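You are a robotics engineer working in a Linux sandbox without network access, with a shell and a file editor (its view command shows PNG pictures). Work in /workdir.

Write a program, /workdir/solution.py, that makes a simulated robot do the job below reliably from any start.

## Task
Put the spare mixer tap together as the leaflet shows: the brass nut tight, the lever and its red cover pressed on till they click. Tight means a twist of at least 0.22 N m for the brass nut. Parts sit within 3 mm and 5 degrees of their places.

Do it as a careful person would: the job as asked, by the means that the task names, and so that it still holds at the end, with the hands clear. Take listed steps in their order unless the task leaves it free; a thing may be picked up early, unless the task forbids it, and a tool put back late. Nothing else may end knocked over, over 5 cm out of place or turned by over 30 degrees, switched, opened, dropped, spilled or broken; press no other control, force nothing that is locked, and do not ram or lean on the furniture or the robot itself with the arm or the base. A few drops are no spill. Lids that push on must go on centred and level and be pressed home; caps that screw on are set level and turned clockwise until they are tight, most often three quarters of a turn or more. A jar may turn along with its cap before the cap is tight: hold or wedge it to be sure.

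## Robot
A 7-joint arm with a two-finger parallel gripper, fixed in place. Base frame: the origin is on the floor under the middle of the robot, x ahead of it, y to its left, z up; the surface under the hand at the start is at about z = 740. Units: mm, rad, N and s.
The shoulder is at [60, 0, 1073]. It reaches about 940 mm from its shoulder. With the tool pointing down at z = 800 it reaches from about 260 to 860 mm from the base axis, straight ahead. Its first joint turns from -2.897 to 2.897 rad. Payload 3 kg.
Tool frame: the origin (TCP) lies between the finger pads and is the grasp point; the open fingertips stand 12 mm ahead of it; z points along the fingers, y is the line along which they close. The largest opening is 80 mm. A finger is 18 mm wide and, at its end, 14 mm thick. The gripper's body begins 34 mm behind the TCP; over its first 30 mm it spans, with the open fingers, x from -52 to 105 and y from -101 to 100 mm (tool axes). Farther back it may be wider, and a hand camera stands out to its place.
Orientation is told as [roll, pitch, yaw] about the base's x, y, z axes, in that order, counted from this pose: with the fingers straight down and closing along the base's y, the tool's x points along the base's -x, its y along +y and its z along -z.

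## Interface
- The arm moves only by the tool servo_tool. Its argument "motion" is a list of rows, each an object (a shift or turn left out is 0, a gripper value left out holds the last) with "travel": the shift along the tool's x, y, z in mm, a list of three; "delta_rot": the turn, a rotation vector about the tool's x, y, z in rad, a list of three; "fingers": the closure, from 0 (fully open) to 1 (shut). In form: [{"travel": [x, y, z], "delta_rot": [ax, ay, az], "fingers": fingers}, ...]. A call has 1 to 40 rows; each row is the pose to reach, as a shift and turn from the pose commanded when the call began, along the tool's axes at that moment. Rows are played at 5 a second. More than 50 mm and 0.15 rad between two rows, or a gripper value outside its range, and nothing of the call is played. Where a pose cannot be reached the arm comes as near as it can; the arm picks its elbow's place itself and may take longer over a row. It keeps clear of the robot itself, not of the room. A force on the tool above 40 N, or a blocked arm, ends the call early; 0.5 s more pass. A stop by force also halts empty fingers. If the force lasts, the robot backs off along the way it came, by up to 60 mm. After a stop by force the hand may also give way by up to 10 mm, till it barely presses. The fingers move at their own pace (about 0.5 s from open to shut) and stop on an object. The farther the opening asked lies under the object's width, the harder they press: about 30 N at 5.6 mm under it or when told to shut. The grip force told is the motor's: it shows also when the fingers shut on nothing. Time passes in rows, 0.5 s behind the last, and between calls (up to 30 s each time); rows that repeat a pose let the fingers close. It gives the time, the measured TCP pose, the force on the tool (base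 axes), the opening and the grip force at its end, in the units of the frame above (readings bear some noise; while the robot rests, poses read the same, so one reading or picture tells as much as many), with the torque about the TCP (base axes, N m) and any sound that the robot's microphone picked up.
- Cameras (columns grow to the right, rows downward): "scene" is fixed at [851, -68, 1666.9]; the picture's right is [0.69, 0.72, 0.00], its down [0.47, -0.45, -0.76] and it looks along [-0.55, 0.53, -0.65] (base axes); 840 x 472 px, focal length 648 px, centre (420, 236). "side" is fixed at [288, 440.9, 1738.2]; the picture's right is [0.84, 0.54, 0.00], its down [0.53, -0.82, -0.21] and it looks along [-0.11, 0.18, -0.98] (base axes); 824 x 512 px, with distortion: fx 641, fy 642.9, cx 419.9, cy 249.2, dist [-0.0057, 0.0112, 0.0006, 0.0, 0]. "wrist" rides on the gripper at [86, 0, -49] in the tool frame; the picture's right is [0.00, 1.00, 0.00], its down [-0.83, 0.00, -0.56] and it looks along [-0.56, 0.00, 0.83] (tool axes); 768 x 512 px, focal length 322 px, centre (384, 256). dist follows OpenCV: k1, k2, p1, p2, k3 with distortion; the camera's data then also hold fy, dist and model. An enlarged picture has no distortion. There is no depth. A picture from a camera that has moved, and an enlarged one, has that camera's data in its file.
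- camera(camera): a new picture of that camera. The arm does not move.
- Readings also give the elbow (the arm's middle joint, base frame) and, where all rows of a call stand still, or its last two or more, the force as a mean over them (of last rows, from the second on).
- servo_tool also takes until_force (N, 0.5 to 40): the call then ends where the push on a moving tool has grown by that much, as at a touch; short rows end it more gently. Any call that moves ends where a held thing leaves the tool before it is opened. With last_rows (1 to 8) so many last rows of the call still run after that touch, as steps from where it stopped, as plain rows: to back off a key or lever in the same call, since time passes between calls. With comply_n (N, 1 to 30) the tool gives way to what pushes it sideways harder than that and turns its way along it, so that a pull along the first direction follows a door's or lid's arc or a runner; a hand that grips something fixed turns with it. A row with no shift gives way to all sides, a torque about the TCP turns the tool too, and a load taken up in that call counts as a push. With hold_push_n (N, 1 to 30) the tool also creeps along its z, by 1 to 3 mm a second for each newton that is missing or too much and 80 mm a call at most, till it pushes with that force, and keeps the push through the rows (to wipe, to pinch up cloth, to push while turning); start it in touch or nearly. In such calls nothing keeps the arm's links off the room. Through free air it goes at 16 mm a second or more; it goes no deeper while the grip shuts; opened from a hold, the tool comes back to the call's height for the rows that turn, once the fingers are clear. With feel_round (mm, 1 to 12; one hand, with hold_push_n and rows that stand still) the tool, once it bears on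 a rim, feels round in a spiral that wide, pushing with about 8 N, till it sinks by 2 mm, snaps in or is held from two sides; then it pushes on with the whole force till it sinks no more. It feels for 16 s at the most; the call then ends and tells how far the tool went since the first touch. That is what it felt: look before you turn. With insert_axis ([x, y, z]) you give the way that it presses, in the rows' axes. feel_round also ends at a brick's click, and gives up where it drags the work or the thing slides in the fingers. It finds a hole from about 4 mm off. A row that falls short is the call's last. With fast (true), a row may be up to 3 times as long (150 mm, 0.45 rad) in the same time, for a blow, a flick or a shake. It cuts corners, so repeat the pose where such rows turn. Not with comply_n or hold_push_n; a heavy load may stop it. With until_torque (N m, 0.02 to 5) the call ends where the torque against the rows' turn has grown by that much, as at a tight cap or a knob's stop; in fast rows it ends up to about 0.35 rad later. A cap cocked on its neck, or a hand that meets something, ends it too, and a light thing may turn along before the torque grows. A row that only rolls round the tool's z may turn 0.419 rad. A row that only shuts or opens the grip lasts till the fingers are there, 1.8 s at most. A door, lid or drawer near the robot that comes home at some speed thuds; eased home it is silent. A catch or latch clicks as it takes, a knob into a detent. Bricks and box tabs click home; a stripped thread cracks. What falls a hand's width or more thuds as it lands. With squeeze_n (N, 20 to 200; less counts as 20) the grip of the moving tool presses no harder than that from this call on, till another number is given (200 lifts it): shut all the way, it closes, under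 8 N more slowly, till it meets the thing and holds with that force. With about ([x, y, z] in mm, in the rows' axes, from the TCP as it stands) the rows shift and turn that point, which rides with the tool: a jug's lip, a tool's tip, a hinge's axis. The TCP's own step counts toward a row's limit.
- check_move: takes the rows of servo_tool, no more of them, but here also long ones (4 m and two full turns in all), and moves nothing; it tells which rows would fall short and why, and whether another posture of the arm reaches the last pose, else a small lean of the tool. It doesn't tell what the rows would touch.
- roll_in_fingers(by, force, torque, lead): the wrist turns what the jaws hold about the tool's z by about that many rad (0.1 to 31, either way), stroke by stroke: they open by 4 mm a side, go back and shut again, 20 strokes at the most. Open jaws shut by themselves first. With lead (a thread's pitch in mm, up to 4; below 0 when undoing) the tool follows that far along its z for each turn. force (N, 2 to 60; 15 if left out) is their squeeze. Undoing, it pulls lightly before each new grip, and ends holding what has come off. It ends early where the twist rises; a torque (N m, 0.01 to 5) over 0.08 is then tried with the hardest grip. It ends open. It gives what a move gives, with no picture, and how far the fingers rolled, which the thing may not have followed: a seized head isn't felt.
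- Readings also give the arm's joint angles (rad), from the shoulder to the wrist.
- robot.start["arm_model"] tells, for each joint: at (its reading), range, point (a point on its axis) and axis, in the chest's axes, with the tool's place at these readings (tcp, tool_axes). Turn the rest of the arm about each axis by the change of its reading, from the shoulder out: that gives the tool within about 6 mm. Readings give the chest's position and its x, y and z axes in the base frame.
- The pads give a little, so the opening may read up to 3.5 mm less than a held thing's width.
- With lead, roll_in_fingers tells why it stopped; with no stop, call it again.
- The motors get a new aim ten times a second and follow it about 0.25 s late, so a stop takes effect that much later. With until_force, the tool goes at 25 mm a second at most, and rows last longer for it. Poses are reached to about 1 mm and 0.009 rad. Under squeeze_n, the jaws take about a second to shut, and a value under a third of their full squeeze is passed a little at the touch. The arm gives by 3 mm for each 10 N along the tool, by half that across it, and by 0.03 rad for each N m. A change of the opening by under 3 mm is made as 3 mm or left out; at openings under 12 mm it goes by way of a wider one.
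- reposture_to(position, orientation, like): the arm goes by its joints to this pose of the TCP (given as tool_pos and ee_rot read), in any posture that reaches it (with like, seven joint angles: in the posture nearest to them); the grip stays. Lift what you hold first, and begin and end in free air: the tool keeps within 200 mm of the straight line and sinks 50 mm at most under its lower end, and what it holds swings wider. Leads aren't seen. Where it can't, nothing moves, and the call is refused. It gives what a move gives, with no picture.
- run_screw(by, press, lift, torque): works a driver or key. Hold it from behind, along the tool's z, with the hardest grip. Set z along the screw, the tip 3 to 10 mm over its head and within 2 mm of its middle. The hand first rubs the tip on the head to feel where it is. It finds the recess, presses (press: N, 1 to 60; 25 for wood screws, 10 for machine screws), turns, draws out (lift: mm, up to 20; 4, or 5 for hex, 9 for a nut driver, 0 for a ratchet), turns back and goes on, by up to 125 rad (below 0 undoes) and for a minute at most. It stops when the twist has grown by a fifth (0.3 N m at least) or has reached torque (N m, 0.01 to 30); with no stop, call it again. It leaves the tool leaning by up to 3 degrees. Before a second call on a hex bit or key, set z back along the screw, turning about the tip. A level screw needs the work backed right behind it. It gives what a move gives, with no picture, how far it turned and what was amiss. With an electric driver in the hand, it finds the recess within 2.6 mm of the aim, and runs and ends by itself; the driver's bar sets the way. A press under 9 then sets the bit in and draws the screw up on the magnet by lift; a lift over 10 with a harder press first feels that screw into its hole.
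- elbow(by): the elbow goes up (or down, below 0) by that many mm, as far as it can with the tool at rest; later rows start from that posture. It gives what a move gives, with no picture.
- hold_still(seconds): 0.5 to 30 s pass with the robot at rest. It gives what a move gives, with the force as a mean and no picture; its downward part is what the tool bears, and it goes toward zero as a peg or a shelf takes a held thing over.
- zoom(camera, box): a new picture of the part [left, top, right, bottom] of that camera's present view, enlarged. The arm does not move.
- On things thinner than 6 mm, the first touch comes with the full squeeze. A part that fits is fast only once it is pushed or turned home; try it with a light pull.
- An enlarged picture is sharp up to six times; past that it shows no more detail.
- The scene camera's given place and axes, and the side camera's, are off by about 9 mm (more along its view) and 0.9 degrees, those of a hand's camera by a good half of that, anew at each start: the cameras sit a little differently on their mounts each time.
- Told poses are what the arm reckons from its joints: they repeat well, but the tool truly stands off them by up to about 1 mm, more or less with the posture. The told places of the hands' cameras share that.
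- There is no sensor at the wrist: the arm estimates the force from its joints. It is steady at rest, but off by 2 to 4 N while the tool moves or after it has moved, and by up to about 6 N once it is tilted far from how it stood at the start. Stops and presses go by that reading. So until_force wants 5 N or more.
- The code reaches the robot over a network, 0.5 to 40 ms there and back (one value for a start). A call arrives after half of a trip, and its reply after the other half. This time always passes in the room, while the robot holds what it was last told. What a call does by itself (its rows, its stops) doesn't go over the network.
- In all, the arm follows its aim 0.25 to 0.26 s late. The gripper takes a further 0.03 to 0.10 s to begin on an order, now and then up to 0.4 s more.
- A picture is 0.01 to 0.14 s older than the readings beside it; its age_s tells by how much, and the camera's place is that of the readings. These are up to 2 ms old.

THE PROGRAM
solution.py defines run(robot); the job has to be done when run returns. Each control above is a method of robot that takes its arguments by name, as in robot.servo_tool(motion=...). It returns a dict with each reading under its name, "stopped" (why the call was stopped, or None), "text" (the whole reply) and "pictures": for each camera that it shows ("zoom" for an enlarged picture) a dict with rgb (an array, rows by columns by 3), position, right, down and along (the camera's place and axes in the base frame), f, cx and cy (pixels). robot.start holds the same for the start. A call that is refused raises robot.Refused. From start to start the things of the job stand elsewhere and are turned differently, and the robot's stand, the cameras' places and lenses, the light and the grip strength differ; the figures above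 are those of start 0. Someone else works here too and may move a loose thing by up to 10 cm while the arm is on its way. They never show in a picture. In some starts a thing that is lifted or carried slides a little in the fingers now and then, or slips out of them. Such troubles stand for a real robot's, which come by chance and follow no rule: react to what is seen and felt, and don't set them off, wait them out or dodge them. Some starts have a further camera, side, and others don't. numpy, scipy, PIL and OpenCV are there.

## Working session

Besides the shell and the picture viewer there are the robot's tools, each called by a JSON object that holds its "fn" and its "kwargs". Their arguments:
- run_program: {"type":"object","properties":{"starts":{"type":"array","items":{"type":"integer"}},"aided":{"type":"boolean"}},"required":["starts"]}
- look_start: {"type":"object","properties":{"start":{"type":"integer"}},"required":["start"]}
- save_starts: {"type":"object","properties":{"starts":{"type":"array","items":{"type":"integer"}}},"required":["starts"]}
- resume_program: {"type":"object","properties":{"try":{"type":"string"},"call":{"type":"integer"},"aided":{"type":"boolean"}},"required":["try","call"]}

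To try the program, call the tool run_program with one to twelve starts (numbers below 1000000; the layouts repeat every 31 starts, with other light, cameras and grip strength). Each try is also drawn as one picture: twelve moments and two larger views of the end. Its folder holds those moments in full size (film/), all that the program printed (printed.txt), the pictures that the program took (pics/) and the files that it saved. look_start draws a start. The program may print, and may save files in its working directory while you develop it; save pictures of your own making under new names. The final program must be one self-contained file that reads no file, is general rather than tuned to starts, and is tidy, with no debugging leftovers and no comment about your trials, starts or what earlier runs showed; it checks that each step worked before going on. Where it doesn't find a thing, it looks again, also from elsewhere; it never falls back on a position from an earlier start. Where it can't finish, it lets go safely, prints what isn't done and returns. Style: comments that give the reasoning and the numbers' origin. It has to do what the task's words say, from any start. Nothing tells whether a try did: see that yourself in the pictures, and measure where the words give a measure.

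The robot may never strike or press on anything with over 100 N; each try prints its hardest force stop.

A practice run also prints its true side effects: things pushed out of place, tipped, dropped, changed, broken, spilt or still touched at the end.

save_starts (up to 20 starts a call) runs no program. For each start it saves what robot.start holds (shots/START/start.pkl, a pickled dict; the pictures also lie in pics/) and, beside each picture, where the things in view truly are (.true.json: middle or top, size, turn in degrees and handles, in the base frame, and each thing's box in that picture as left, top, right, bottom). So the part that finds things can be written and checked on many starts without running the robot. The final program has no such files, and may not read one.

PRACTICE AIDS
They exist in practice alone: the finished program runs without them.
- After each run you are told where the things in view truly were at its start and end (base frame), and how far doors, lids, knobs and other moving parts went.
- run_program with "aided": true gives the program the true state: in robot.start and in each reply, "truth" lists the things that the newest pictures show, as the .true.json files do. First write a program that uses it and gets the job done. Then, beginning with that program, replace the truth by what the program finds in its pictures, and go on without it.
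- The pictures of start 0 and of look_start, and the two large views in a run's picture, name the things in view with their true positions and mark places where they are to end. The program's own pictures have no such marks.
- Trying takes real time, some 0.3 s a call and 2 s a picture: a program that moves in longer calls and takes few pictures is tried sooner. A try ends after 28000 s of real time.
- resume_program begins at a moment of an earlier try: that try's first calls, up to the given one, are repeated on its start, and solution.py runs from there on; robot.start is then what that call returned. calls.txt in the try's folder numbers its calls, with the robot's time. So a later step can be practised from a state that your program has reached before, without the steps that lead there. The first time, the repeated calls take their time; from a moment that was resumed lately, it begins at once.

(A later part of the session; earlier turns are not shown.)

```bash
cd /workdir; for d in runs/022*; do echo "## $d"; grep -E 'SPOT|DROP|SCRAMBLED|WAYS|UPRIGHT|NOTFOUND|NOPLAN|TROUBLE|=====  *[a-z]|Error|line |real' $d/printed.txt | cut -c1-200; done
```

```text
## runs/022_start34
SPOT [ 415.74 -351.35  740.  ] 158.99536
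DROP lever 2.226174209661224 [ 390.56 -323.84  869.07]
SPOT [ 485.94 -221.31  740.  ] 83.93799
DROP red cover 1.4540067519329252 [ 456.87 -206.05  856.06]
SPOT [ 425.29 -104.72  740.  ] 55.52559
DROP cartridge 2.3606977422086635 [373.22 -84.34 906.4 ]
SPOT [479.82 -12.26 740.  ] 42.787598
DROP brass nut 1.4470020000891475 [445.35 -10.98 855.91]
SPOT [ 521.41 -132.28  740.  ] 40.0
DROP dome cover 1.832708825998102 [ 476.19 -119.14  890.65]
SCRAMBLED 105
WAYS brass nut [(0.86, 3.13, [507.0, -14.0, 748.0]), (0.49, 0.04, [507.0, -14.0, 750.0]), (0.49, 0.04, [507.0, -14.0, 750.0])]
WAYS dome cover [(0.78, 3.14, [531.0, -133.0, 759.0]), (0.78, 3.14, [531.0, -133.0, 759.0]), (0.55, 0.01, [532.0, -133.0, 764.0])]
WAYS lever [(0.78, 3.09, [392.0, -341.0, 756.0]), (0.78, 3.09, [393.0, -341.0, 755.0])]
WAYS red cover [(0.93, 3.13, [673.0, -229.0, 746.0]), (0.75, 0.01, [673.0, -229.0, 749.0]), (0.75, 0.01, [673.0, -229.0, 749.0]), (0.59, 1.94, [674.0, -230.0, 747.0]), (0.58, 1.89, [674.0, -228.0, 747
WAYS brass nut [(0.86, 3.13, [507.0, -14.0, 748.0]), (0.5, 0.04, [507.0, -14.0, 750.0]), (0.5, 0.04, [507.0, -14.0, 750.0])]
WAYS dome cover []
WAYS lever [(0.78, 3.09, [393.0, -342.0, 755.0]), (0.78, 3.09, [393.0, -342.0, 756.0])]
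WAYS red cover [(0.94, 3.13, [673.0, -228.0, 747.0]), (0.74, 0.01, [673.0, -229.0, 749.0]), (0.74, 0.01, [673.0, -229.0, 749.0]), (0.61, 1.99, [674.0, -228.0, 747.0]), (0.61, 1.97, [674.0, -230.0, 747
===== lever tilt 3.09 -> 1.57 [ 417.53 -402.04  796.69] [0.54 1.31 1.51] 43 164
WAYS brass nut [(0.85, 3.13, [507.0, -14.0, 748.0]), (0.48, 0.04, [507.0, -14.0, 750.0]), (0.48, 0.04, [507.0, -14.0, 750.0])]
WAYS dome cover []
WAYS lever [(0.75, 2.76, [421.0, -347.0, 756.0]), (0.43, 3.02, [421.0, -347.0, 755.0])]
WAYS red cover [(0.94, 3.13, [673.0, -228.0, 747.0]), (0.74, 0.01, [673.0, -229.0, 749.0]), (0.74, 0.01, [673.0, -229.0, 749.0]), (0.62, 1.99, [674.0, -228.0, 748.0]), (0.59, 1.94, [674.0, -230.0, 748
WAYS brass nut [(0.86, 3.13, [507.0, -14.0, 748.0]), (0.5, 0.03, [507.0, -14.0, 749.0]), (0.5, 0.03, [507.0, -14.0, 749.0])]
WAYS dome cover []
WAYS lever [(0.73, 2.76, [421.0, -347.0, 756.0]), (0.42, 3.02, [421.0, -347.0, 755.0])]
WAYS red cover [(0.94, 3.13, [673.0, -228.0, 747.0]), (0.74, 0.01, [673.0, -228.0, 749.0]), (0.74, 0.01, [673.0, -228.0, 749.0]), (0.62, 1.99, [674.0, -228.0, 748.0]), (0.61, 1.97, [674.0, -229.0, 748
===== lever tilt 2.76 -> 1.92 [ 428.16 -393.85  789.1 ] [-0.09  0.32 -0.43] 43 240
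WAYS brass nut [(0.86, 3.13, [507.0, -14.0, 748.0]), (0.5, 0.03, [507.0, -14.0, 749.0]), (0.5, 0.03, [507.0, -14.0, 749.0])]
WAYS dome cover [(0.77, 3.14, [531.0, -133.0, 759.0]), (0.77, 3.14, [531.0, -133.0, 759.0]), (0.55, 0.01, [532.0, -133.0, 764.0])]
WAYS lever [(0.59, 1.55, [393.0, -371.0, 756.0]), (0.58, 1.55, [393.0, -371.0, 756.0])]
WAYS red cover [(0.93, 3.13, [673.0, -228.0, 747.0]), (0.75, 0.01, [673.0, -229.0, 749.0]), (0.75, 0.01, [673.0, -229.0, 749.0]), (0.62, 1.99, [674.0, -228.0, 748.0]), (0.6, 1.97, [674.0, -230.0, 748.
WAYS brass nut [(0.86, 3.13, [507.0, -14.0, 748.0]), (0.5, 0.04, [507.0, -14.0, 750.0]), (0.5, 0.04, [507.0, -14.0, 750.0])]
WAYS dome cover []
WAYS lever [(0.59, 1.55, [393.0, -371.0, 756.0]), (0.52, 1.55, [392.0, -372.0, 762.0])]
WAYS red cover [(0.93, 3.13, [673.0, -229.0, 747.0]), (0.74, 0.01, [673.0, -229.0, 749.0]), (0.74, 0.01, [673.0, -229.0, 749.0]), (0.61, 1.98, [674.0, -228.0, 747.0]), (0.6, 1.96, [674.0, -230.0, 747.
===== lever tilt 1.55 -> 0.45 [ 457.18 -421.12  750.72] [ 0.84 -3.14  5.76] 43 314
WAYS brass nut [(0.85, 3.13, [507.0, -14.0, 748.0]), (0.49, 0.04, [507.0, -14.0, 750.0]), (0.49, 0.04, [507.0, -14.0, 750.0])]
WAYS dome cover [(0.77, 3.14, [531.0, -133.0, 759.0]), (0.77, 3.14, [531.0, -133.0, 759.0]), (0.56, 0.01, [532.0, -134.0, 764.0])]
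WAYS lever [(0.67, 0.01, [431.0, -386.0, 758.0]), (0.67, 0.01, [431.0, -386.0, 758.0])]
WAYS red cover [(0.93, 3.13, [673.0, -228.0, 747.0]), (0.75, 0.01, [673.0, -228.0, 749.0]), (0.75, 0.01, [673.0, -228.0, 749.0]), (0.63, 2.0, [674.0, -228.0, 747.0]), (0.59, 1.95, [674.0, -229.0, 748.
WAYS brass nut [(0.87, 3.13, [507.0, -14.0, 748.0]), (0.87, 3.13, [507.0, -14.0, 748.0]), (0.5, 0.04, [507.0, -14.0, 749.0])]
WAYS dome cover []
WAYS lever [(0.67, 0.01, [430.0, -386.0, 758.0]), (0.67, 0.01, [430.0, -386.0, 758.0])]
WAYS red cover [(0.93, 3.13, [673.0, -228.0, 747.0]), (0.74, 0.01, [673.0, -229.0, 749.0]), (0.74, 0.01, [673.0, -229.0, 749.0]), (0.61, 1.99, [674.0, -228.0, 747.0]), (0.6, 1.95, [674.0, -230.0, 748.
UPRIGHT lever [ 452.38 -416.67  740.  ] 2.0000888986069337e-06
===== red cover tilt 3.13 -> 1.98 [ 407.34 -207.53  758.73] [-0.23  0.85 -1.87] 17.8 386
WAYS brass nut [(0.86, 3.13, [507.0, -14.0, 748.0]), (0.5, 0.05, [507.0, -14.0, 749.0]), (0.5, 0.06, [507.0, -14.0, 749.0])]
WAYS dome cover [(0.77, 3.14, [531.0, -133.0, 759.0]), (0.77, 3.14, [531.0, -133.0, 759.0]), (0.55, 0.01, [532.0, -133.0, 764.0])]
WAYS lever [(0.67, 0.01, [431.0, -386.0, 758.0]), (0.67, 0.01, [431.0, -386.0, 758.0])]
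WAYS red cover [(0.93, 3.14, [402.0, -189.0, 747.0]), (0.76, 0.01, [402.0, -189.0, 749.0]), (0.76, 0.01, [402.0, -189.0, 749.0]), (0.59, 1.91, [403.0, -189.0, 749.0]), (0.55, 1.86, [403.0, -188.0, 748
WAYS brass nut [(0.86, 3.13, [507.0, -14.0, 748.0]), (0.5, 0.03, [507.0, -14.0, 750.0]), (0.5, 0.04, [507.0, -14.0, 750.0])]
WAYS dome cover []
WAYS lever [(0.67, 0.01, [431.0, -386.0, 758.0]), (0.67, 0.01, [431.0, -386.0, 758.0])]
WAYS red cover [(0.92, 3.14, [402.0, -188.0, 747.0]), (0.76, 0.01, [402.0, -189.0, 750.0]), (0.76, 0.01, [402.0, -189.0, 750.0]), (0.57, 1.92, [403.0, -189.0, 749.0]), (0.56, 1.85, [404.0, -188.0, 748
===== red cover tilt 3.14 -> 1.99 [ 407.41 -207.48  758.34] [-0.88  0.   -1.87] 17.8 462
WAYS brass nut [(0.86, 3.13, [507.0, -14.0, 748.0]), (0.5, 0.04, [507.0, -14.0, 749.0]), (0.48, 0.04, [507.0, -14.0, 749.0])]
WAYS dome cover []
WAYS lever [(0.67, 0.01, [431.0, -386.0, 758.0]), (0.67, 0.01, [431.0, -386.0, 758.0])]
WAYS red cover [(0.93, 3.14, [400.0, -188.0, 747.0]), (0.75, 0.01, [401.0, -188.0, 750.0]), (0.75, 0.01, [401.0, -188.0, 750.0]), (0.55, 1.85, [402.0, -188.0, 748.0]), (0.54, 1.21, [400.0, -187.0, 750
WAYS brass nut [(0.86, 3.13, [507.0, -14.0, 748.0]), (0.5, 0.04, [507.0, -14.0, 750.0]), (0.5, 0.04, [507.0, -14.0, 750.0])]
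WAYS dome cover []
WAYS lever [(0.67, 0.01, [431.0, -386.0, 758.0]), (0.67, 0.01, [431.0, -386.0, 758.0])]
WAYS red cover [(0.92, 3.14, [401.0, -188.0, 748.0]), (0.75, 0.01, [401.0, -188.0, 750.0]), (0.75, 0.01, [401.0, -188.0, 750.0]), (0.56, 1.84, [402.0, -188.0, 748.0]), (0.55, 1.81, [401.0, -190.0, 748
===== red cover tilt 3.14 -> 1.99 [ 393.44 -194.26  758.66] [-0.88  0.   -0.87] 17.8 539
WAYS brass nut [(0.86, 3.13, [507.0, -14.0, 748.0]), (0.5, 0.04, [507.0, -14.0, 749.0]), (0.49, 0.04, [507.0, -14.0, 749.0])]
WAYS dome cover [(0.78, 3.14, [531.0, -133.0, 759.0]), (0.78, 3.14, [531.0, -133.0, 759.0]), (0.56, 0.01, [532.0, -133.0, 764.0])]
WAYS lever [(0.67, 0.01, [431.0, -386.0, 758.0]), (0.67, 0.01, [431.0, -386.0, 758.0])]
WAYS red cover [(0.93, 3.14, [374.0, -183.0, 747.0]), (0.77, 0.0, [375.0, -183.0, 750.0]), (0.77, 0.0, [375.0, -183.0, 750.0]), (0.53, 1.82, [376.0, -183.0, 748.0]), (0.53, 1.9, [375.0, -185.0, 748.0]
WAYS brass nut [(0.85, 3.13, [507.0, -14.0, 748.0]), (0.5, 0.04, [507.0, -14.0, 749.0]), (0.5, 0.04, [507.0, -14.0, 749.0])]
WAYS dome cover []
WAYS lever [(0.67, 0.01, [431.0, -386.0, 758.0]), (0.66, 0.01, [431.0, -386.0, 758.0])]
WAYS red cover [(0.93, 3.14, [375.0, -183.0, 747.0]), (0.77, 0.0, [375.0, -183.0, 750.0]), (0.77, 0.0, [375.0, -183.0, 750.0]), (0.53, 1.86, [376.0, -182.0, 748.0]), (0.48, 1.92, [376.0, -183.0, 749.0
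===== red cover tilt 3.14 -> 1.99 [ 393.5  -194.13  758.25] [-0.88  0.   -1.87] 17.8 617
WAYS brass nut [(0.86, 3.13, [507.0, -14.0, 748.0]), (0.5, 0.06, [507.0, -14.0, 749.0]), (0.5, 0.04, [507.0, -14.0, 749.0])]
WAYS dome cover [(0.78, 3.14, [531.0, -133.0, 759.0]), (0.77, 3.14, [531.0, -133.0, 759.0]), (0.55, 0.01, [531.0, -133.0, 764.0])]
WAYS lever [(0.67, 0.01, [431.0, -386.0, 758.0]), (0.66, 0.01, [431.0, -386.0, 758.0])]
WAYS red cover [(0.93, 3.14, [375.0, -185.0, 747.0]), (0.77, 0.0, [376.0, -185.0, 750.0]), (0.76, 0.0, [376.0, -185.0, 750.0]), (0.55, 1.89, [377.0, -185.0, 748.0]), (0.54, 1.91, [377.0, -185.0, 749.0
WAYS brass nut [(0.86, 3.13, [507.0, -14.0, 748.0]), (0.5, 0.05, [507.0, -14.0, 749.0]), (0.49, 0.03, [507.0, -14.0, 749.0])]
WAYS dome cover []
WAYS lever [(0.66, 0.01, [431.0, -386.0, 758.0]), (0.66, 0.01, [431.0, -386.0, 758.0])]
WAYS red cover [(0.92, 3.14, [376.0, -185.0, 748.0]), (0.76, 0.0, [376.0, -185.0, 750.0]), (0.76, 0.0, [376.0, -185.0, 750.0]), (0.55, 1.91, [377.0, -185.0, 748.0]), (0.53, 1.92, [376.0, -187.0, 748.0
===== red cover tilt 3.14 -> 1.99 [ 393.5  -194.12  758.75] [-0.88  0.   -0.87] 17.8 691
WAYS brass nut [(0.86, 3.13, [507.0, -14.0, 748.0]), (0.5, 0.04, [507.0, -14.0, 750.0]), (0.5, 0.04, [507.0, -14.0, 750.0])]
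WAYS dome cover []
WAYS lever [(0.67, 0.01, [431.0, -386.0, 758.0]), (0.67, 0.01, [431.0, -386.0, 758.0])]
WAYS red cover [(0.92, 3.14, [375.0, -187.0, 748.0]), (0.76, 0.0, [375.0, -187.0, 750.0]), (0.76, 0.0, [375.0, -187.0, 750.0]), (0.55, 1.88, [377.0, -187.0, 748.0]), (0.52, 1.9, [377.0, -187.0, 748.0]
WAYS brass nut [(0.86, 3.13, [507.0, -14.0, 748.0]), (0.5, 0.03, [507.0, -14.0, 749.0]), (0.5, 0.03, [507.0, -14.0, 749.0])]
WAYS dome cover []
WAYS lever [(0.66, 0.01, [431.0, -386.0, 758.0]), (0.66, 0.01, [431.0, -386.0, 758.0])]
WAYS red cover [(0.93, 3.14, [375.0, -187.0, 748.0]), (0.76, 0.0, [375.0, -187.0, 750.0]), (0.76, 0.0, [375.0, -187.0, 750.0]), (0.54, 1.89, [377.0, -187.0, 748.0]), (0.49, 1.76, [377.0, -187.0, 749.0
===== red cover tilt 3.14 -> 1.99 [ 393.52 -194.07  758.63] [-0.88  0.   -0.87] 17.8 767
WAYS brass nut [(0.86, 3.13, [507.0, -14.0, 748.0]), (0.5, 0.04, [507.0, -14.0, 749.0]), (0.5, 0.04, [507.0, -14.0, 749.0])]
WAYS dome cover [(0.77, 3.14, [531.0, -133.0, 759.0]), (0.77, 3.14, [531.0, -133.0, 759.0]), (0.55, 0.01, [531.0, -133.0, 764.0])]
WAYS lever [(0.67, 0.01, [431.0, -386.0, 758.0]), (0.67, 0.01, [431.0, -386.0, 758.0])]
WAYS red cover [(0.93, 3.14, [377.0, -182.0, 747.0]), (0.77, 0.0, [377.0, -182.0, 750.0]), (0.77, 0.0, [377.0, -182.0, 750.0]), (0.54, 1.9, [379.0, -182.0, 748.0]), (0.53, 1.26, [376.0, -182.0, 749.0]
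WAYS brass nut [(0.86, 3.13, [507.0, -14.0, 748.0]), (0.49, 0.04, [507.0, -14.0, 750.0]), (0.49, 0.04, [507.0, -14.0, 750.0])]
WAYS dome cover []
WAYS lever [(0.67, 0.01, [431.0, -386.0, 758.0]), (0.67, 0.01, [431.0, -386.0, 758.0])]
WAYS red cover [(0.93, 3.14, [377.0, -181.0, 747.0]), (0.77, 0.0, [377.0, -182.0, 750.0]), (0.77, 0.0, [377.0, -182.0, 750.0]), (0.53, 1.82, [379.0, -181.0, 748.0]), (0.52, 1.9, [378.0, -182.0, 749.0]
===== red cover tilt 3.14 -> 1.99 [ 393.48 -194.17  758.32] [-0.88  0.   -1.87] 17.8 842
WAYS brass nut [(0.86, 3.13, [507.0, -14.0, 748.0]), (0.49, 0.04, [507.0, -14.0, 749.0]), (0.49, 0.04, [507.0, -14.0, 749.0])]
WAYS dome cover [(0.77, 3.14, [531.0, -133.0, 759.0]), (0.77, 3.14, [531.0, -133.0, 759.0]), (0.55, 0.01, [531.0, -133.0, 764.0])]
WAYS lever [(0.66, 0.01, [431.0, -386.0, 758.0]), (0.66, 0.01, [431.0, -386.0, 758.0])]
WAYS red cover [(0.93, 3.14, [374.0, -186.0, 747.0]), (0.77, 0.0, [374.0, -186.0, 750.0]), (0.77, 0.0, [374.0, -186.0, 750.0]), (0.52, 1.81, [376.0, -186.0, 748.0]), (0.51, 1.89, [375.0, -188.0, 748.0
WAYS brass nut [(0.86, 3.13, [507.0, -14.0, 748.0]), (0.49, 0.04, [507.0, -14.0, 749.0]), (0.49, 0.04, [507.0, -14.0, 749.0])]
WAYS dome cover []
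WAYS lever [(0.67, 0.01, [431.0, -386.0, 758.0]), (0.67, 0.01, [431.0, -386.0, 758.0])]
WAYS red cover [(0.91, 3.14, [374.0, -186.0, 748.0]), (0.76, 0.0, [374.0, -187.0, 750.0]), (0.76, 0.0, [374.0, -187.0, 750.0]), (0.56, 1.91, [376.0, -186.0, 748.0]), (0.52, 1.89, [375.0, -188.0, 748.0
NOTFOUND cartridge
===== brass nut tilt 3.13 -> 1.84 [ 481.92 -245.13  768.05] [-0.51 -0.89 -3.53] 49.7 917
WAYS brass nut [(0.84, 3.13, [448.0, -232.0, 748.0]), (0.49, 0.03, [448.0, -232.0, 750.0]), (0.48, 0.04, [448.0, -232.0, 749.0])]
WAYS dome cover [(0.77, 3.14, [531.0, -133.0, 759.0]), (0.77, 3.14, [531.0, -133.0, 759.0]), (0.56, 0.01, [532.0, -134.0, 764.0])]
WAYS lever [(0.66, 0.01, [431.0, -386.0, 758.0]), (0.66, 0.01, [431.0, -386.0, 758.0])]
WAYS red cover [(0.93, 3.14, [374.0, -186.0, 747.0]), (0.77, 0.0, [374.0, -187.0, 750.0]), (0.77, 0.0, [374.0, -187.0, 750.0]), (0.53, 1.89, [376.0, -186.0, 748.0]), (0.53, 1.89, [376.0, -186.0, 748.0
WAYS brass nut [(0.83, 3.13, [448.0, -232.0, 748.0]), (0.49, 0.04, [448.0, -232.0, 750.0]), (0.49, 0.04, [449.0, -232.0, 749.0])]
WAYS dome cover []
WAYS lever [(0.66, 0.01, [431.0, -386.0, 758.0]), (0.66, 0.01, [431.0, -386.0, 758.0])]
WAYS red cover [(0.93, 3.14, [374.0, -186.0, 747.0]), (0.77, 0.0, [374.0, -187.0, 750.0]), (0.77, 0.0, [374.0, -187.0, 750.0]), (0.54, 1.89, [376.0, -186.0, 748.0]), (0.51, 1.9, [377.0, -186.0, 746.0]
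===== brass nut tilt 3.13 -> 1.85 [ 480.88 -247.06  768.1 ] [-0.89  0.51  0.47] 49.7 988
WAYS brass nut [(0.84, 3.14, [449.0, -224.0, 747.0]), (0.51, 0.04, [449.0, -224.0, 749.0]), (0.51, 0.04, [449.0, -224.0, 749.0])]
WAYS dome cover [(0.77, 3.14, [531.0, -133.0, 759.0]), (0.77, 3.14, [531.0, -133.0, 759.0]), (0.55, 0.01, [532.0, -133.0, 764.0])]
WAYS lever [(0.66, 0.01, [431.0, -386.0, 757.0]), (0.66, 0.01, [431.0, -386.0, 757.0])]
WAYS red cover [(0.93, 3.14, [374.0, -186.0, 747.0]), (0.76, 0.0, [374.0, -187.0, 750.0]), (0.76, 0.0, [374.0, -187.0, 750.0]), (0.55, 1.88, [376.0, -186.0, 748.0]), (0.51, 1.89, [375.0, -188.0, 748.0
WAYS brass nut [(0.84, 3.13, [449.0, -224.0, 747.0]), (0.51, 0.05, [448.0, -224.0, 750.0]), (0.5, 0.05, [448.0, -224.0, 750.0])]
WAYS dome cover []
WAYS lever [(0.66, 0.01, [431.0, -386.0, 758.0]), (0.66, 0.01, [431.0, -386.0, 758.0])]
WAYS red cover [(0.92, 3.14, [374.0, -186.0, 748.0]), (0.77, 0.0, [374.0, -186.0, 750.0]), (0.77, 0.0, [374.0, -186.0, 750.0]), (0.5, 1.77, [376.0, -186.0, 748.0]), (0.48, 1.92, [375.0, -187.0, 749.0]
===== brass nut tilt 3.13 -> 1.83 [ 480.66 -247.4   768.61] [ 0.89 -0.51  0.47] 49.7 1063
WAYS brass nut [(0.85, 3.13, [447.0, -225.0, 747.0]), (0.51, 0.03, [446.0, -225.0, 749.0]), (0.5, 0.03, [446.0, -225.0, 749.0])]
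WAYS dome cover [(0.77, 3.14, [531.0, -133.0, 759.0]), (0.77, 3.14, [531.0, -133.0, 759.0]), (0.55, 0.01, [532.0, -133.0, 764.0])]
WAYS lever [(0.67, 0.01, [431.0, -386.0, 758.0]), (0.67, 0.01, [431.0, -386.0, 758.0])]
WAYS red cover [(0.92, 3.14, [374.0, -186.0, 747.0]), (0.76, 0.0, [374.0, -186.0, 750.0]), (0.76, 0.0, [374.0, -186.0, 750.0]), (0.55, 1.89, [376.0, -186.0, 748.0]), (0.48, 1.92, [375.0, -187.0, 749.0
WAYS brass nut [(0.86, 3.14, [447.0, -225.0, 747.0]), (0.49, 0.04, [446.0, -225.0, 749.0]), (0.49, 0.04, [446.0, -225.0, 749.0])]
WAYS dome cover []
WAYS lever [(0.66, 0.01, [431.0, -386.0, 758.0]), (0.66, 0.01, [431.0, -386.0, 758.0])]
WAYS red cover [(0.93, 3.14, [374.0, -186.0, 747.0]), (0.77, 0.0, [374.0, -186.0, 750.0]), (0.77, 0.0, [374.0, -186.0, 750.0]), (0.53, 1.25, [374.0, -185.0, 749.0]), (0.53, 1.89, [376.0, -186.0, 747.0
< truncated lines 141-240 >
WAYS brass nut [(0.9, 3.12, [515.0, -23.0, 748.0]), (0.6, 0.07, [515.0, -23.0, 749.0]), (0.6, 0.07, [515.0, -23.0, 749.0]), (0.47, 1.98, [516.0, -21.0, 759.0])]
WAYS dome cover [(0.74, 0.01, [739.0, -21.0, 758.0]), (0.74, 0.01, [739.0, -21.0, 758.0])]
WAYS lever [(0.73, 0.01, [399.0, -285.0, 757.0]), (0.73, 0.01, [399.0, -285.0, 757.0])]
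WAYS red cover [(0.94, 3.14, [396.0, -94.0, 748.0]), (0.64, 0.01, [396.0, -93.0, 747.0]), (0.63, 0.01, [396.0, -93.0, 747.0]), (0.53, 1.89, [397.0, -93.0, 747.0]), (0.51, 1.89, [397.0, -93.0, 747.0])]
WAYS cartridge [(0.86, 0.0, [312.0, 154.0, 775.0]), (0.86, 0.0, [312.0, 154.0, 775.0])]
WAYS brass nut [(0.89, 3.12, [515.0, -23.0, 748.0]), (0.6, 0.06, [516.0, -23.0, 748.0]), (0.6, 0.06, [516.0, -23.0, 748.0]), (0.5, 1.99, [517.0, -20.0, 758.0])]
WAYS dome cover [(0.75, 0.01, [739.0, -21.0, 758.0]), (0.75, 0.01, [739.0, -21.0, 758.0])]
WAYS lever [(0.73, 0.01, [399.0, -285.0, 757.0]), (0.73, 0.01, [399.0, -285.0, 757.0])]
WAYS red cover [(0.94, 3.14, [396.0, -94.0, 747.0]), (0.63, 0.01, [396.0, -93.0, 746.0]), (0.63, 0.01, [396.0, -93.0, 746.0]), (0.56, 1.89, [396.0, -94.0, 748.0]), (0.48, 1.65, [397.0, -93.0, 747.0])]
===== red cover tilt 3.14 -> 1.99 [ 407.25 -111.82  758.37] [-0.12  0.88 -1.87] 17.8 481
WAYS brass nut [(0.89, 3.12, [515.0, -22.0, 748.0]), (0.59, 0.05, [515.0, -23.0, 749.0]), (0.58, 0.05, [515.0, -23.0, 749.0]), (0.41, 1.75, [514.0, -22.0, 760.0]), (0.41, 1.47, [509.0, -23.0, 762.0])]
WAYS dome cover [(0.75, 0.01, [739.0, -21.0, 758.0]), (0.75, 0.01, [739.0, -21.0, 758.0])]
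WAYS lever [(0.72, 0.01, [399.0, -285.0, 757.0]), (0.72, 0.01, [399.0, -285.0, 757.0])]
WAYS red cover [(0.94, 3.14, [396.0, -96.0, 747.0]), (0.8, 0.0, [396.0, -96.0, 749.0]), (0.8, 0.0, [396.0, -96.0, 749.0]), (0.56, 1.9, [396.0, -95.0, 748.0]), (0.49, 1.84, [397.0, -94.0, 746.0])]
WAYS cartridge [(0.85, 0.0, [311.0, 154.0, 775.0]), (0.85, 0.0, [311.0, 154.0, 775.0])]
WAYS brass nut [(0.89, 3.12, [515.0, -23.0, 748.0]), (0.59, 0.05, [515.0, -23.0, 749.0]), (0.59, 0.05, [515.0, -23.0, 749.0]), (0.41, 1.67, [508.0, -23.0, 760.0])]
WAYS dome cover [(0.75, 0.01, [739.0, -21.0, 758.0]), (0.75, 0.01, [739.0, -21.0, 758.0])]
WAYS lever [(0.72, 0.01, [399.0, -285.0, 757.0]), (0.72, 0.01, [399.0, -285.0, 757.0])]
WAYS red cover [(0.94, 3.14, [396.0, -96.0, 748.0]), (0.64, 0.01, [396.0, -94.0, 746.0]), (0.64, 0.01, [396.0, -94.0, 746.0]), (0.53, 1.93, [397.0, -94.0, 747.0]), (0.49, 1.87, [397.0, -94.0, 747.0])]
===== red cover tilt 3.14 -> 1.99 [ 407.27 -111.81  758.81] [-0.12  0.88 -0.87] 17.8 559
WAYS brass nut [(0.89, 3.12, [515.0, -23.0, 748.0]), (0.58, 0.06, [516.0, -23.0, 748.0]), (0.58, 0.06, [516.0, -23.0, 748.0]), (0.45, 1.97, [515.0, -21.0, 760.0])]
WAYS dome cover [(0.75, 0.01, [739.0, -21.0, 758.0]), (0.75, 0.01, [739.0, -21.0, 758.0])]
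WAYS lever [(0.73, 0.01, [399.0, -285.0, 757.0]), (0.73, 0.01, [399.0, -285.0, 757.0])]
WAYS red cover [(0.93, 3.14, [393.0, -96.0, 748.0]), (0.62, 0.01, [393.0, -94.0, 746.0]), (0.62, 0.01, [393.0, -94.0, 746.0]), (0.51, 1.93, [394.0, -94.0, 746.0]), (0.48, 1.55, [392.0, -95.0, 750.0])]
WAYS cartridge [(0.86, 0.0, [312.0, 154.0, 775.0]), (0.86, 0.0, [312.0, 154.0, 775.0])]
WAYS brass nut [(0.89, 3.12, [515.0, -23.0, 748.0]), (0.6, 0.07, [516.0, -23.0, 749.0]), (0.6, 0.05, [515.0, -23.0, 749.0]), (0.47, 1.97, [515.0, -22.0, 760.0]), (0.41, 1.5, [510.0, -23.0, 763.0])]
WAYS dome cover [(0.74, 0.01, [739.0, -21.0, 758.0]), (0.74, 0.01, [739.0, -21.0, 758.0])]
WAYS lever [(0.74, 0.01, [399.0, -285.0, 757.0]), (0.74, 0.01, [399.0, -285.0, 757.0])]
WAYS red cover [(0.94, 3.14, [393.0, -96.0, 747.0]), (0.79, 0.0, [393.0, -96.0, 750.0]), (0.79, 0.0, [393.0, -96.0, 750.0]), (0.56, 1.92, [394.0, -95.0, 748.0]), (0.49, 1.6, [395.0, -97.0, 749.0])]
===== red cover tilt 3.14 -> 1.99 [ 407.28 -111.8   758.4 ] [-0.12  0.88 -1.87] 17.8 640
WAYS brass nut [(0.89, 3.12, [515.0, -23.0, 748.0]), (0.59, 0.05, [515.0, -23.0, 749.0]), (0.58, 0.05, [515.0, -23.0, 749.0]), (0.4, 1.73, [516.0, -21.0, 760.0])]
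WAYS dome cover [(0.74, 0.01, [739.0, -21.0, 758.0]), (0.74, 0.01, [739.0, -21.0, 758.0])]
WAYS lever [(0.73, 0.01, [399.0, -285.0, 757.0]), (0.73, 0.01, [399.0, -285.0, 757.0])]
WAYS red cover [(0.93, 3.14, [393.0, -94.0, 747.0]), (0.59, 0.05, [393.0, -92.0, 746.0]), (0.59, 0.05, [393.0, -92.0, 746.0]), (0.52, 1.92, [394.0, -92.0, 746.0]), (0.47, 1.64, [394.0, -93.0, 746.0])]
WAYS cartridge [(0.85, 0.0, [312.0, 154.0, 775.0]), (0.85, 0.0, [312.0, 154.0, 775.0])]
WAYS brass nut [(0.89, 3.12, [515.0, -23.0, 748.0]), (0.6, 0.07, [516.0, -23.0, 748.0]), (0.6, 0.07, [516.0, -23.0, 748.0])]
WAYS dome cover [(0.74, 0.01, [739.0, -21.0, 758.0]), (0.74, 0.01, [739.0, -21.0, 758.0])]
WAYS lever [(0.73, 0.01, [399.0, -285.0, 757.0]), (0.73, 0.01, [399.0, -285.0, 757.0])]
WAYS red cover [(0.94, 3.14, [393.0, -94.0, 748.0]), (0.8, 0.01, [393.0, -94.0, 750.0]), (0.8, 0.01, [393.0, -94.0, 750.0]), (0.53, 1.93, [394.0, -92.0, 747.0]), (0.52, 1.91, [394.0, -92.0, 746.0])]
===== red cover tilt 3.14 -> 1.99 [ 407.25 -111.82  758.78] [-0.12  0.88 -0.87] 17.8 720
WAYS brass nut [(0.89, 3.12, [515.0, -23.0, 748.0]), (0.58, 0.07, [516.0, -23.0, 749.0]), (0.58, 0.07, [516.0, -23.0, 749.0])]
WAYS dome cover [(0.75, 0.01, [739.0, -21.0, 758.0]), (0.75, 0.01, [739.0, -21.0, 758.0])]
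WAYS lever [(0.73, 0.01, [399.0, -285.0, 757.0]), (0.73, 0.01, [399.0, -285.0, 757.0])]
WAYS red cover [(0.94, 3.14, [404.0, -95.0, 748.0]), (0.63, 0.01, [404.0, -93.0, 746.0]), (0.63, 0.01, [404.0, -93.0, 746.0]), (0.54, 1.84, [404.0, -94.0, 748.0]), (0.49, 1.57, [406.0, -96.0, 750.0])]
WAYS cartridge [(0.85, 0.0, [311.0, 154.0, 775.0]), (0.85, 0.0, [311.0, 154.0, 775.0])]
WAYS brass nut [(0.9, 3.12, [515.0, -23.0, 748.0]), (0.56, 0.09, [515.0, -22.0, 750.0]), (0.56, 0.09, [515.0, -22.0, 750.0]), (0.47, 1.98, [515.0, -22.0, 761.0])]
WAYS dome cover [(0.75, 0.01, [739.0, -21.0, 758.0]), (0.74, 0.01, [739.0, -21.0, 758.0])]
WAYS lever [(0.73, 0.01, [399.0, -285.0, 757.0]), (0.73, 0.01, [399.0, -285.0, 757.0])]
WAYS red cover [(0.95, 3.14, [404.0, -95.0, 748.0]), (0.63, 0.01, [404.0, -93.0, 746.0]), (0.62, 0.01, [404.0, -93.0, 746.0]), (0.55, 1.87, [404.0, -94.0, 748.0]), (0.48, 1.53, [405.0, -95.0, 747.0])]
===== red cover tilt 3.14 -> 1.99 [ 407.23 -111.83  758.67] [-0.12  0.88 -0.87] 17.8 799
WAYS brass nut [(0.9, 3.12, [515.0, -23.0, 748.0]), (0.56, 0.08, [515.0, -22.0, 750.0]), (0.55, 0.07, [515.0, -22.0, 749.0]), (0.45, 1.97, [515.0, -22.0, 760.0])]
WAYS dome cover [(0.75, 0.01, [739.0, -21.0, 758.0]), (0.75, 0.01, [739.0, -21.0, 758.0])]
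WAYS lever [(0.73, 0.01, [399.0, -285.0, 757.0]), (0.73, 0.01, [399.0, -285.0, 757.0])]
WAYS red cover [(0.94, 3.14, [395.0, -96.0, 748.0]), (0.64, 0.02, [395.0, -94.0, 747.0]), (0.64, 0.02, [395.0, -94.0, 747.0]), (0.51, 1.87, [396.0, -94.0, 747.0]), (0.48, 1.86, [395.0, -95.0, 748.0])]
WAYS cartridge [(0.85, 0.0, [311.0, 154.0, 775.0]), (0.85, 0.0, [311.0, 154.0, 775.0])]
WAYS brass nut [(0.9, 3.12, [515.0, -23.0, 748.0]), (0.6, 0.06, [515.0, -23.0, 748.0]), (0.6, 0.06, [515.0, -23.0, 748.0]), (0.46, 1.97, [515.0, -21.0, 760.0])]
WAYS dome cover [(0.75, 0.01, [739.0, -21.0, 758.0]), (0.75, 0.01, [739.0, -21.0, 758.0])]
WAYS lever [(0.73, 0.01, [399.0, -285.0, 757.0]), (0.73, 0.01, [399.0, -285.0, 757.0])]
WAYS red cover [(0.95, 3.14, [395.0, -96.0, 748.0]), (0.63, 0.0, [395.0, -94.0, 746.0]), (0.63, 0.0, [395.0, -94.0, 746.0]), (0.52, 1.89, [395.0, -95.0, 748.0]), (0.47, 1.93, [396.0, -94.0, 746.0])]
===== red cover tilt 3.14 -> 1.99 [ 407.27 -111.8   758.72] [-0.12  0.88 -0.87] 17.8 879
===== cartridge tilt 0.00 -> 0.00 [393.83 181.56 740.  ] [ 1.01 -0.13 49.53] 23.1 893
UPRIGHT cartridge [393.76 181.35 740.  ] 2.0000888986069337e-06
===== brass nut tilt 3.12 -> 1.86 [434.13 -99.93 768.17] [ 0.51 -0.89  1.47] 49.7 904
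WAYS cartridge [(0.84, 0.0, [393.0, 181.0, 775.0]), (0.84, 0.0, [393.0, 181.0, 775.0])]
WAYS brass nut [(0.9, 3.12, [394.0, -74.0, 749.0]), (0.46, 0.23, [395.0, -73.0, 746.0]), (0.46, 0.19, [394.0, -73.0, 747.0]), (0.42, 1.84, [392.0, -77.0, 762.0])]
WAYS dome cover [(0.74, 0.01, [739.0, -21.0, 758.0]), (0.74, 0.01, [739.0, -21.0, 758.0])]
WAYS lever [(0.73, 0.01, [399.0, -285.0, 757.0]), (0.73, 0.01, [399.0, -285.0, 757.0])]
WAYS cartridge [(0.84, 0.0, [394.0, 181.0, 775.0]), (0.84, 0.0, [394.0, 181.0, 775.0])]
WAYS brass nut [(0.89, 3.12, [394.0, -74.0, 749.0]), (0.47, 0.21, [395.0, -72.0, 746.0]), (0.46, 0.21, [395.0, -72.0, 746.0])]
WAYS dome cover [(0.75, 0.01, [739.0, -21.0, 758.0]), (0.75, 0.01, [739.0, -21.0, 758.0])]
WAYS lever [(0.73, 0.01, [399.0, -285.0, 757.0]), (0.73, 0.01, [399.0, -285.0, 757.0])]
WAYS red cover [(0.95, 3.14, [339.0, -89.0, 748.0]), (0.55, 0.0, [341.0, -90.0, 748.0]), (0.54, 0.0, [341.0, -90.0, 748.0]), (0.46, 1.56, [341.0, -91.0, 747.0]), (0.46, 1.54, [341.0, -90.0, 750.0])]
===== brass nut tilt 3.12 -> 1.83 [460.66 -66.73 769.79] [-0.13  1.01  1.47] 49.7 989
WAYS cartridge [(0.84, 0.0, [394.0, 181.0, 775.0]), (0.84, 0.0, [394.0, 181.0, 775.0])]
WAYS brass nut [(0.89, 3.11, [436.0, -35.0, 749.0]), (0.5, 0.24, [436.0, -34.0, 746.0]), (0.5, 0.24, [436.0, -34.0, 746.0]), (0.41, 1.59, [437.0, -37.0, 761.0])]
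WAYS dome cover [(0.74, 0.01, [739.0, -21.0, 758.0]), (0.74, 0.01, [739.0, -21.0, 758.0])]
WAYS lever [(0.73, 0.01, [399.0, -285.0, 757.0]), (0.73, 0.01, [399.0, -285.0, 757.0])]
WAYS cartridge [(0.84, 0.0, [393.0, 181.0, 775.0]), (0.84, 0.0, [393.0, 181.0, 775.0])]
WAYS brass nut [(0.9, 3.11, [436.0, -35.0, 749.0]), (0.58, 0.06, [436.0, -35.0, 750.0]), (0.58, 0.06, [436.0, -35.0, 750.0])]
WAYS dome cover [(0.75, 0.01, [739.0, -21.0, 758.0]), (0.75, 0.01, [739.0, -21.0, 758.0])]
WAYS lever [(0.72, 0.01, [399.0, -285.0, 757.0]), (0.72, 0.01, [399.0, -285.0, 757.0])]
WAYS red cover [(0.95, 3.14, [339.0, -88.0, 748.0]), (0.8, 0.01, [339.0, -88.0, 750.0]), (0.8, 0.01, [339.0, -88.0, 750.0]), (0.5, 1.63, [339.0, -90.0, 747.0]), (0.5, 1.58, [340.0, -90.0, 748.0])]
===== brass nut tilt 3.11 -> 1.82 [ 468.6 -127.8  770.2] [-0.81  0.62  0.47] 49.7 1070
WAYS cartridge [(0.84, 0.0, [394.0, 181.0, 775.0]), (0.84, 0.0, [394.0, 181.0, 775.0])]
WAYS brass nut [(0.9, 3.12, [436.0, -113.0, 749.0]), (0.48, 0.09, [435.0, -112.0, 750.0]), (0.48, 0.09, [435.0, -112.0, 750.0]), (0.41, 1.72, [437.0, -112.0, 760.0]), (0.4, 1.58, [432.0, -115.0, 764.0
WAYS dome cover [(0.74, 0.01, [739.0, -21.0, 758.0]), (0.74, 0.01, [739.0, -21.0, 758.0])]
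WAYS lever [(0.73, 0.01, [399.0, -285.0, 757.0]), (0.73, 0.01, [399.0, -285.0, 757.0])]
WAYS cartridge [(0.84, 0.0, [394.0, 181.0, 775.0]), (0.84, 0.0, [394.0, 181.0, 775.0])]
WAYS brass nut [(0.9, 3.12, [436.0, -113.0, 749.0]), (0.49, 0.14, [435.0, -111.0, 747.0]), (0.49, 0.14, [436.0, -111.0, 747.0]), (0.42, 1.6, [434.0, -109.0, 760.0]), (0.41, 1.64, [430.0, -115.0, 759.0
WAYS dome cover [(0.75, 0.01, [739.0, -21.0, 758.0]), (0.75, 0.01, [739.0, -21.0, 758.0])]
WAYS lever [(0.72, 0.01, [399.0, -285.0, 757.0]), (0.72, 0.01, [399.0, -285.0, 757.0])]
WAYS red cover [(0.95, 3.14, [339.0, -88.0, 748.0]), (0.57, 0.08, [340.0, -87.0, 746.0]), (0.57, 0.08, [340.0, -87.0, 746.0]), (0.48, 1.52, [340.0, -91.0, 747.0]), (0.45, 1.63, [339.0, -91.0, 748.0])]
===== brass nut tilt 3.12 -> 1.82 [ 582.36 -214.9   769.81] [-0.81  0.62  1.47] 49.7 1154
WAYS cartridge [(0.85, 0.0, [394.0, 181.0, 775.0]), (0.85, 0.0, [394.0, 181.0, 775.0])]
WAYS brass nut [(0.9, 3.12, [553.0, -230.0, 748.0]), (0.53, 0.1, [553.0, -230.0, 747.0]), (0.52, 0.09, [553.0, -230.0, 747.0]), (0.42, 1.65, [552.0, -226.0, 761.0]), (0.4, 1.52, [550.0, -234.0, 763.0]
WAYS dome cover [(0.74, 0.01, [739.0, -21.0, 758.0]), (0.74, 0.01, [739.0, -21.0, 758.0])]
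WAYS lever [(0.73, 0.01, [399.0, -285.0, 757.0]), (0.73, 0.01, [399.0, -285.0, 757.0])]
WAYS cartridge [(0.84, 0.0, [394.0, 181.0, 775.0]), (0.84, 0.0, [394.0, 181.0, 775.0])]
WAYS brass nut [(0.89, 3.12, [553.0, -230.0, 748.0]), (0.54, 0.1, [553.0, -230.0, 748.0]), (0.53, 0.1, [552.0, -230.0, 748.0]), (0.48, 1.99, [554.0, -229.0, 759.0]), (0.4, 1.66, [552.0, -226.0, 761.0]
WAYS dome cover [(0.75, 0.01, [739.0, -21.0, 758.0]), (0.75, 0.01, [739.0, -21.0, 758.0])]
WAYS lever [(0.73, 0.01, [399.0, -285.0, 757.0]), (0.73, 0.01, [399.0, -285.0, 757.0])]
WAYS red cover [(0.95, 3.14, [339.0, -88.0, 748.0]), (0.8, 0.0, [339.0, -88.0, 750.0]), (0.8, 0.0, [339.0, -88.0, 750.0]), (0.5, 1.56, [340.0, -90.0, 749.0]), (0.46, 1.63, [339.0, -90.0, 748.0])]
===== brass nut tilt 3.12 -> 1.82 [ 583.15 -216.66  769.52] [-0.81  0.62  1.47] 49.7 1235
WAYS cartridge [(0.85, 0.0, [394.0, 181.0, 775.0]), (0.85, 0.0, [394.0, 181.0, 775.0])]
WAYS brass nut [(0.92, 1.57, [584.0, -223.0, 764.0]), (0.92, 1.57, [584.0, -223.0, 764.0]), (0.81, 1.57, [584.0, -222.0, 764.0]), (0.6, 1.57, [584.0, -222.0, 764.0]), (0.59, 1.57, [584.0, -222.0, 764.
WAYS dome cover [(0.74, 0.01, [739.0, -21.0, 758.0]), (0.74, 0.01, [739.0, -21.0, 758.0])]
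WAYS lever [(0.73, 0.01, [399.0, -285.0, 757.0]), (0.73, 0.01, [399.0, -285.0, 757.0])]
WAYS cartridge [(0.85, 0.0, [394.0, 181.0, 775.0]), (0.85, 0.0, [394.0, 181.0, 775.0])]
WAYS brass nut [(0.88, 1.57, [584.0, -223.0, 764.0]), (0.87, 1.57, [584.0, -223.0, 764.0]), (0.87, 1.57, [584.0, -223.0, 765.0]), (0.78, 1.57, [584.0, -223.0, 764.0]), (0.61, 1.57, [584.0, -223.0, 765
WAYS dome cover [(0.75, 0.01, [739.0, -21.0, 758.0]), (0.75, 0.01, [739.0, -21.0, 758.0])]
WAYS lever [(0.73, 0.01, [399.0, -285.0, 757.0]), (0.73, 0.01, [399.0, -285.0, 757.0])]
WAYS red cover [(0.94, 3.14, [340.0, -88.0, 748.0]), (0.79, 0.0, [340.0, -88.0, 750.0]), (0.79, 0.0, [340.0, -88.0, 750.0]), (0.5, 1.64, [339.0, -90.0, 748.0]), (0.49, 1.61, [341.0, -90.0, 748.0])]
===== brass nut tilt 1.57 -> 0.30 [ 596.17 -226.2   751.2 ] [ 0.    3.25 13.76] 49.7 1310
UPRIGHT brass nut [ 596.8  -225.36  740.  ] 2.0000888986069337e-06
UPRIGHT dome cover [738.69 -21.1  740.  ] 2.0000888986069337e-06
WAYS cartridge [(0.85, 0.0, [394.0, 181.0, 775.0]), (0.85, 0.0, [394.0, 181.0, 775.0])]
WAYS brass nut [(0.91, 0.01, [595.0, -226.0, 748.0]), (0.91, 0.0, [595.0, -226.0, 748.0]), (0.45, 3.04, [596.0, -225.0, 749.0])]
WAYS dome cover [(0.75, 0.01, [739.0, -21.0, 758.0]), (0.75, 0.01, [739.0, -21.0, 758.0])]
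WAYS lever [(0.73, 0.01, [399.0, -285.0, 757.0]), (0.73, 0.01, [399.0, -285.0, 757.0])]
WAYS cartridge [(0.85, 0.0, [394.0, 181.0, 775.0]), (0.85, 0.0, [394.0, 181.0, 775.0])]
WAYS brass nut [(0.91, 0.01, [595.0, -226.0, 748.0]), (0.91, 0.01, [595.0, -226.0, 748.0]), (0.46, 3.05, [594.0, -225.0, 747.0])]
WAYS dome cover [(0.74, 0.01, [739.0, -21.0, 758.0]), (0.74, 0.01, [739.0, -21.0, 758.0])]
WAYS lever [(0.72, 0.01, [399.0, -285.0, 757.0]), (0.72, 0.01, [399.0, -285.0, 757.0])]
WAYS red cover [(0.95, 3.14, [339.0, -88.0, 748.0]), (0.58, 0.08, [340.0, -87.0, 746.0]), (0.58, 0.08, [340.0, -87.0, 746.0]), (0.48, 1.52, [340.0, -91.0, 747.0]), (0.45, 1.64, [339.0, -90.0, 747.0])]
real 5349.794954061508
```

```bash
cd /workdir; for d in runs/022*; do echo "## $d"; grep -E 'SPOT|DROP|SCRAMBLED|UPRIGHT|NOTFOUND|NOPLAN|TROUBLE|=====  *[a-z]|Error|limit at' $d/printed.txt | grep -v -E 'red cover tilt 3.14|SPOT' | cut -c1-190; done; grep -E 'FOUND (cartridge|dome)' runs/022_start34/printed.txt | head -12 | cut -c1-120
```

```text
## runs/022_start34
DROP lever 2.226174209661224 [ 390.56 -323.84  869.07]
DROP red cover 1.4540067519329252 [ 456.87 -206.05  856.06]
DROP cartridge 2.3606977422086635 [373.22 -84.34 906.4 ]
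DROP brass nut 1.4470020000891475 [445.35 -10.98 855.91]
  [102] t237.6 3  [501.1 -125.9 884.0] [0.012 1.44 -0.269] F[-0.5 -3.0 -0.5] T[0.16 -0.09 -0.15] w56.4/34.0 stopped in row 3: the force on the tool passed its limit at 50 N (the readings are
DROP dome cover 1.832708825998102 [ 476.19 -119.14  890.65]
SCRAMBLED 105
===== lever tilt 3.09 -> 1.57 [ 417.53 -402.04  796.69] [0.54 1.31 1.51] 43 164
===== lever tilt 2.76 -> 1.92 [ 428.16 -393.85  789.1 ] [-0.09  0.32 -0.43] 43 240
===== lever tilt 1.55 -> 0.45 [ 457.18 -421.12  750.72] [ 0.84 -3.14  5.76] 43 314
UPRIGHT lever [ 452.38 -416.67  740.  ] 2.0000888986069337e-06
===== red cover tilt 3.13 -> 1.98 [ 407.34 -207.53  758.73] [-0.23  0.85 -1.87] 17.8 386
  [772] t2087.3 2 until_force=6.0 [375.5 -187.4 754.8] [0.004 -0.396 1.579] F[1.0 -0.8 -2.3] T[0.04 0.13 -0.12] w34.0/0.1 stopped in row 2: the force on the tool passed its limit at 40 N (th
NOTFOUND cartridge
===== brass nut tilt 3.13 -> 1.84 [ 481.92 -245.13  768.05] [-0.51 -0.89 -3.53] 49.7 917
===== brass nut tilt 3.13 -> 1.85 [ 480.88 -247.06  768.1 ] [-0.89  0.51  0.47] 49.7 988
===== brass nut tilt 3.13 -> 1.83 [ 480.66 -247.4   768.61] [ 0.89 -0.51  0.47] 49.7 1063
===== brass nut tilt 3.14 -> 1.84 [ 480.72 -247.32  768.61] [ 0.89 -0.51  0.47] 49.7 1138
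===== brass nut tilt 3.13 -> 1.83 [ 480.76 -247.3   768.87] [ 0.89 -0.51  0.47] 49.7 1220
TROUBLE the arm doesn't get to where it has to
===== brass nut tilt 3.13 -> 1.85 [ 481.87 -245.25  768.07] [0.99 0.26 0.47] 49.7 1314
===== brass nut tilt 3.13 -> 1.83 [ 480.39 -247.73  768.91] [-0.   -1.02  0.47] 49.7 1390
NOTFOUND dome cover
## runs/022_start45
DROP lever 1.972614819971816 [ 391.91 -310.04  869.17]
DROP red cover 1.443094762909629 [ 434.17 -159.69  856.18]
DROP cartridge 2.3513229797530695 [377.08 178.53 891.41]
  [78] t193.1 3  [440.1 -20.5 881.0] [0.019 1.454 -0.035] F[1.0 -1.9 2.3] T[0.1 -0.28 -0.43] w49.1/44.4 stopped in row 3: the force on the tool passed its limit at 40 N (the readings are fro
DROP brass nut 1.4540231775450592 [427.08 -18.63 879.11]
TROUBLE the dome cover slipped in the fingers
SCRAMBLED 91
===== lever tilt 2.78 -> 1.28 [ 391.69 -326.93  801.38] [1.03 2.49 0.67] 43 159
===== lever tilt 2.79 -> 1.34 [ 405.28 -243.99  764.67] [-0.27 -2.08 -0.91] 43 238
===== lever tilt 1.55 -> 0.60 [ 418.49 -250.52  756.64] [ 1.3  -4.85  5.66] 43 321
UPRIGHT lever [ 420.25 -253.22  740.  ] 2.0000888986069337e-06
===== cartridge tilt 0.00 -> 0.00 [393.83 181.56 740.  ] [ 1.01 -0.13 49.53] 23.1 893
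UPRIGHT cartridge [393.76 181.35 740.  ] 2.0000888986069337e-06
===== brass nut tilt 3.12 -> 1.86 [434.13 -99.93 768.17] [ 0.51 -0.89  1.47] 49.7 904
  [910] t2488.6 2 until_force=6.0 [516.5 -24.7 755.3] [0.001 -0.392 -0.51] F[-1.3 -1.0 -0.6] T[0.22 -0.1 0.27] w65.9/0.0 stopped in row 2: the force on the tool passed its limit at 40 N (the
===== brass nut tilt 3.12 -> 1.83 [460.66 -66.73 769.79] [-0.13  1.01  1.47] 49.7 989
===== brass nut tilt 3.11 -> 1.82 [ 468.6 -127.8  770.2] [-0.81  0.62  0.47] 49.7 1070
===== brass nut tilt 3.12 -> 1.82 [ 582.36 -214.9   769.81] [-0.81  0.62  1.47] 49.7 1154
===== brass nut tilt 3.12 -> 1.82 [ 583.15 -216.66  769.52] [-0.81  0.62  1.47] 49.7 1235
===== brass nut tilt 1.57 -> 0.30 [ 596.17 -226.2   751.2 ] [ 0.    3.25 13.76] 49.7 1310
UPRIGHT brass nut [ 596.8  -225.36  740.  ] 2.0000888986069337e-06
UPRIGHT dome cover [738.69 -21.1  740.  ] 2.0000888986069337e-06
FOUND dome cover False (np.float64(1.08), array([508.89, -82.37, 739.16]), 0.0)
FOUND cartridge False (np.float64(1.03), array([ 413.98, -131.6 ,  740.22]), 0.0)
FOUND dome cover False None
FOUND cartridge False None
FOUND dome cover True (np.float64(0.98), array([ 531.46, -133.36,  776.55]), 3.14)
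FOUND cartridge True None
FOUND dome cover False None
FOUND cartridge False None
FOUND dome cover True (np.float64(0.85), array([ 253.32, -400.13,  767.96]), 1.44)
FOUND cartridge True None
FOUND dome cover False None
FOUND cartridge False None
```

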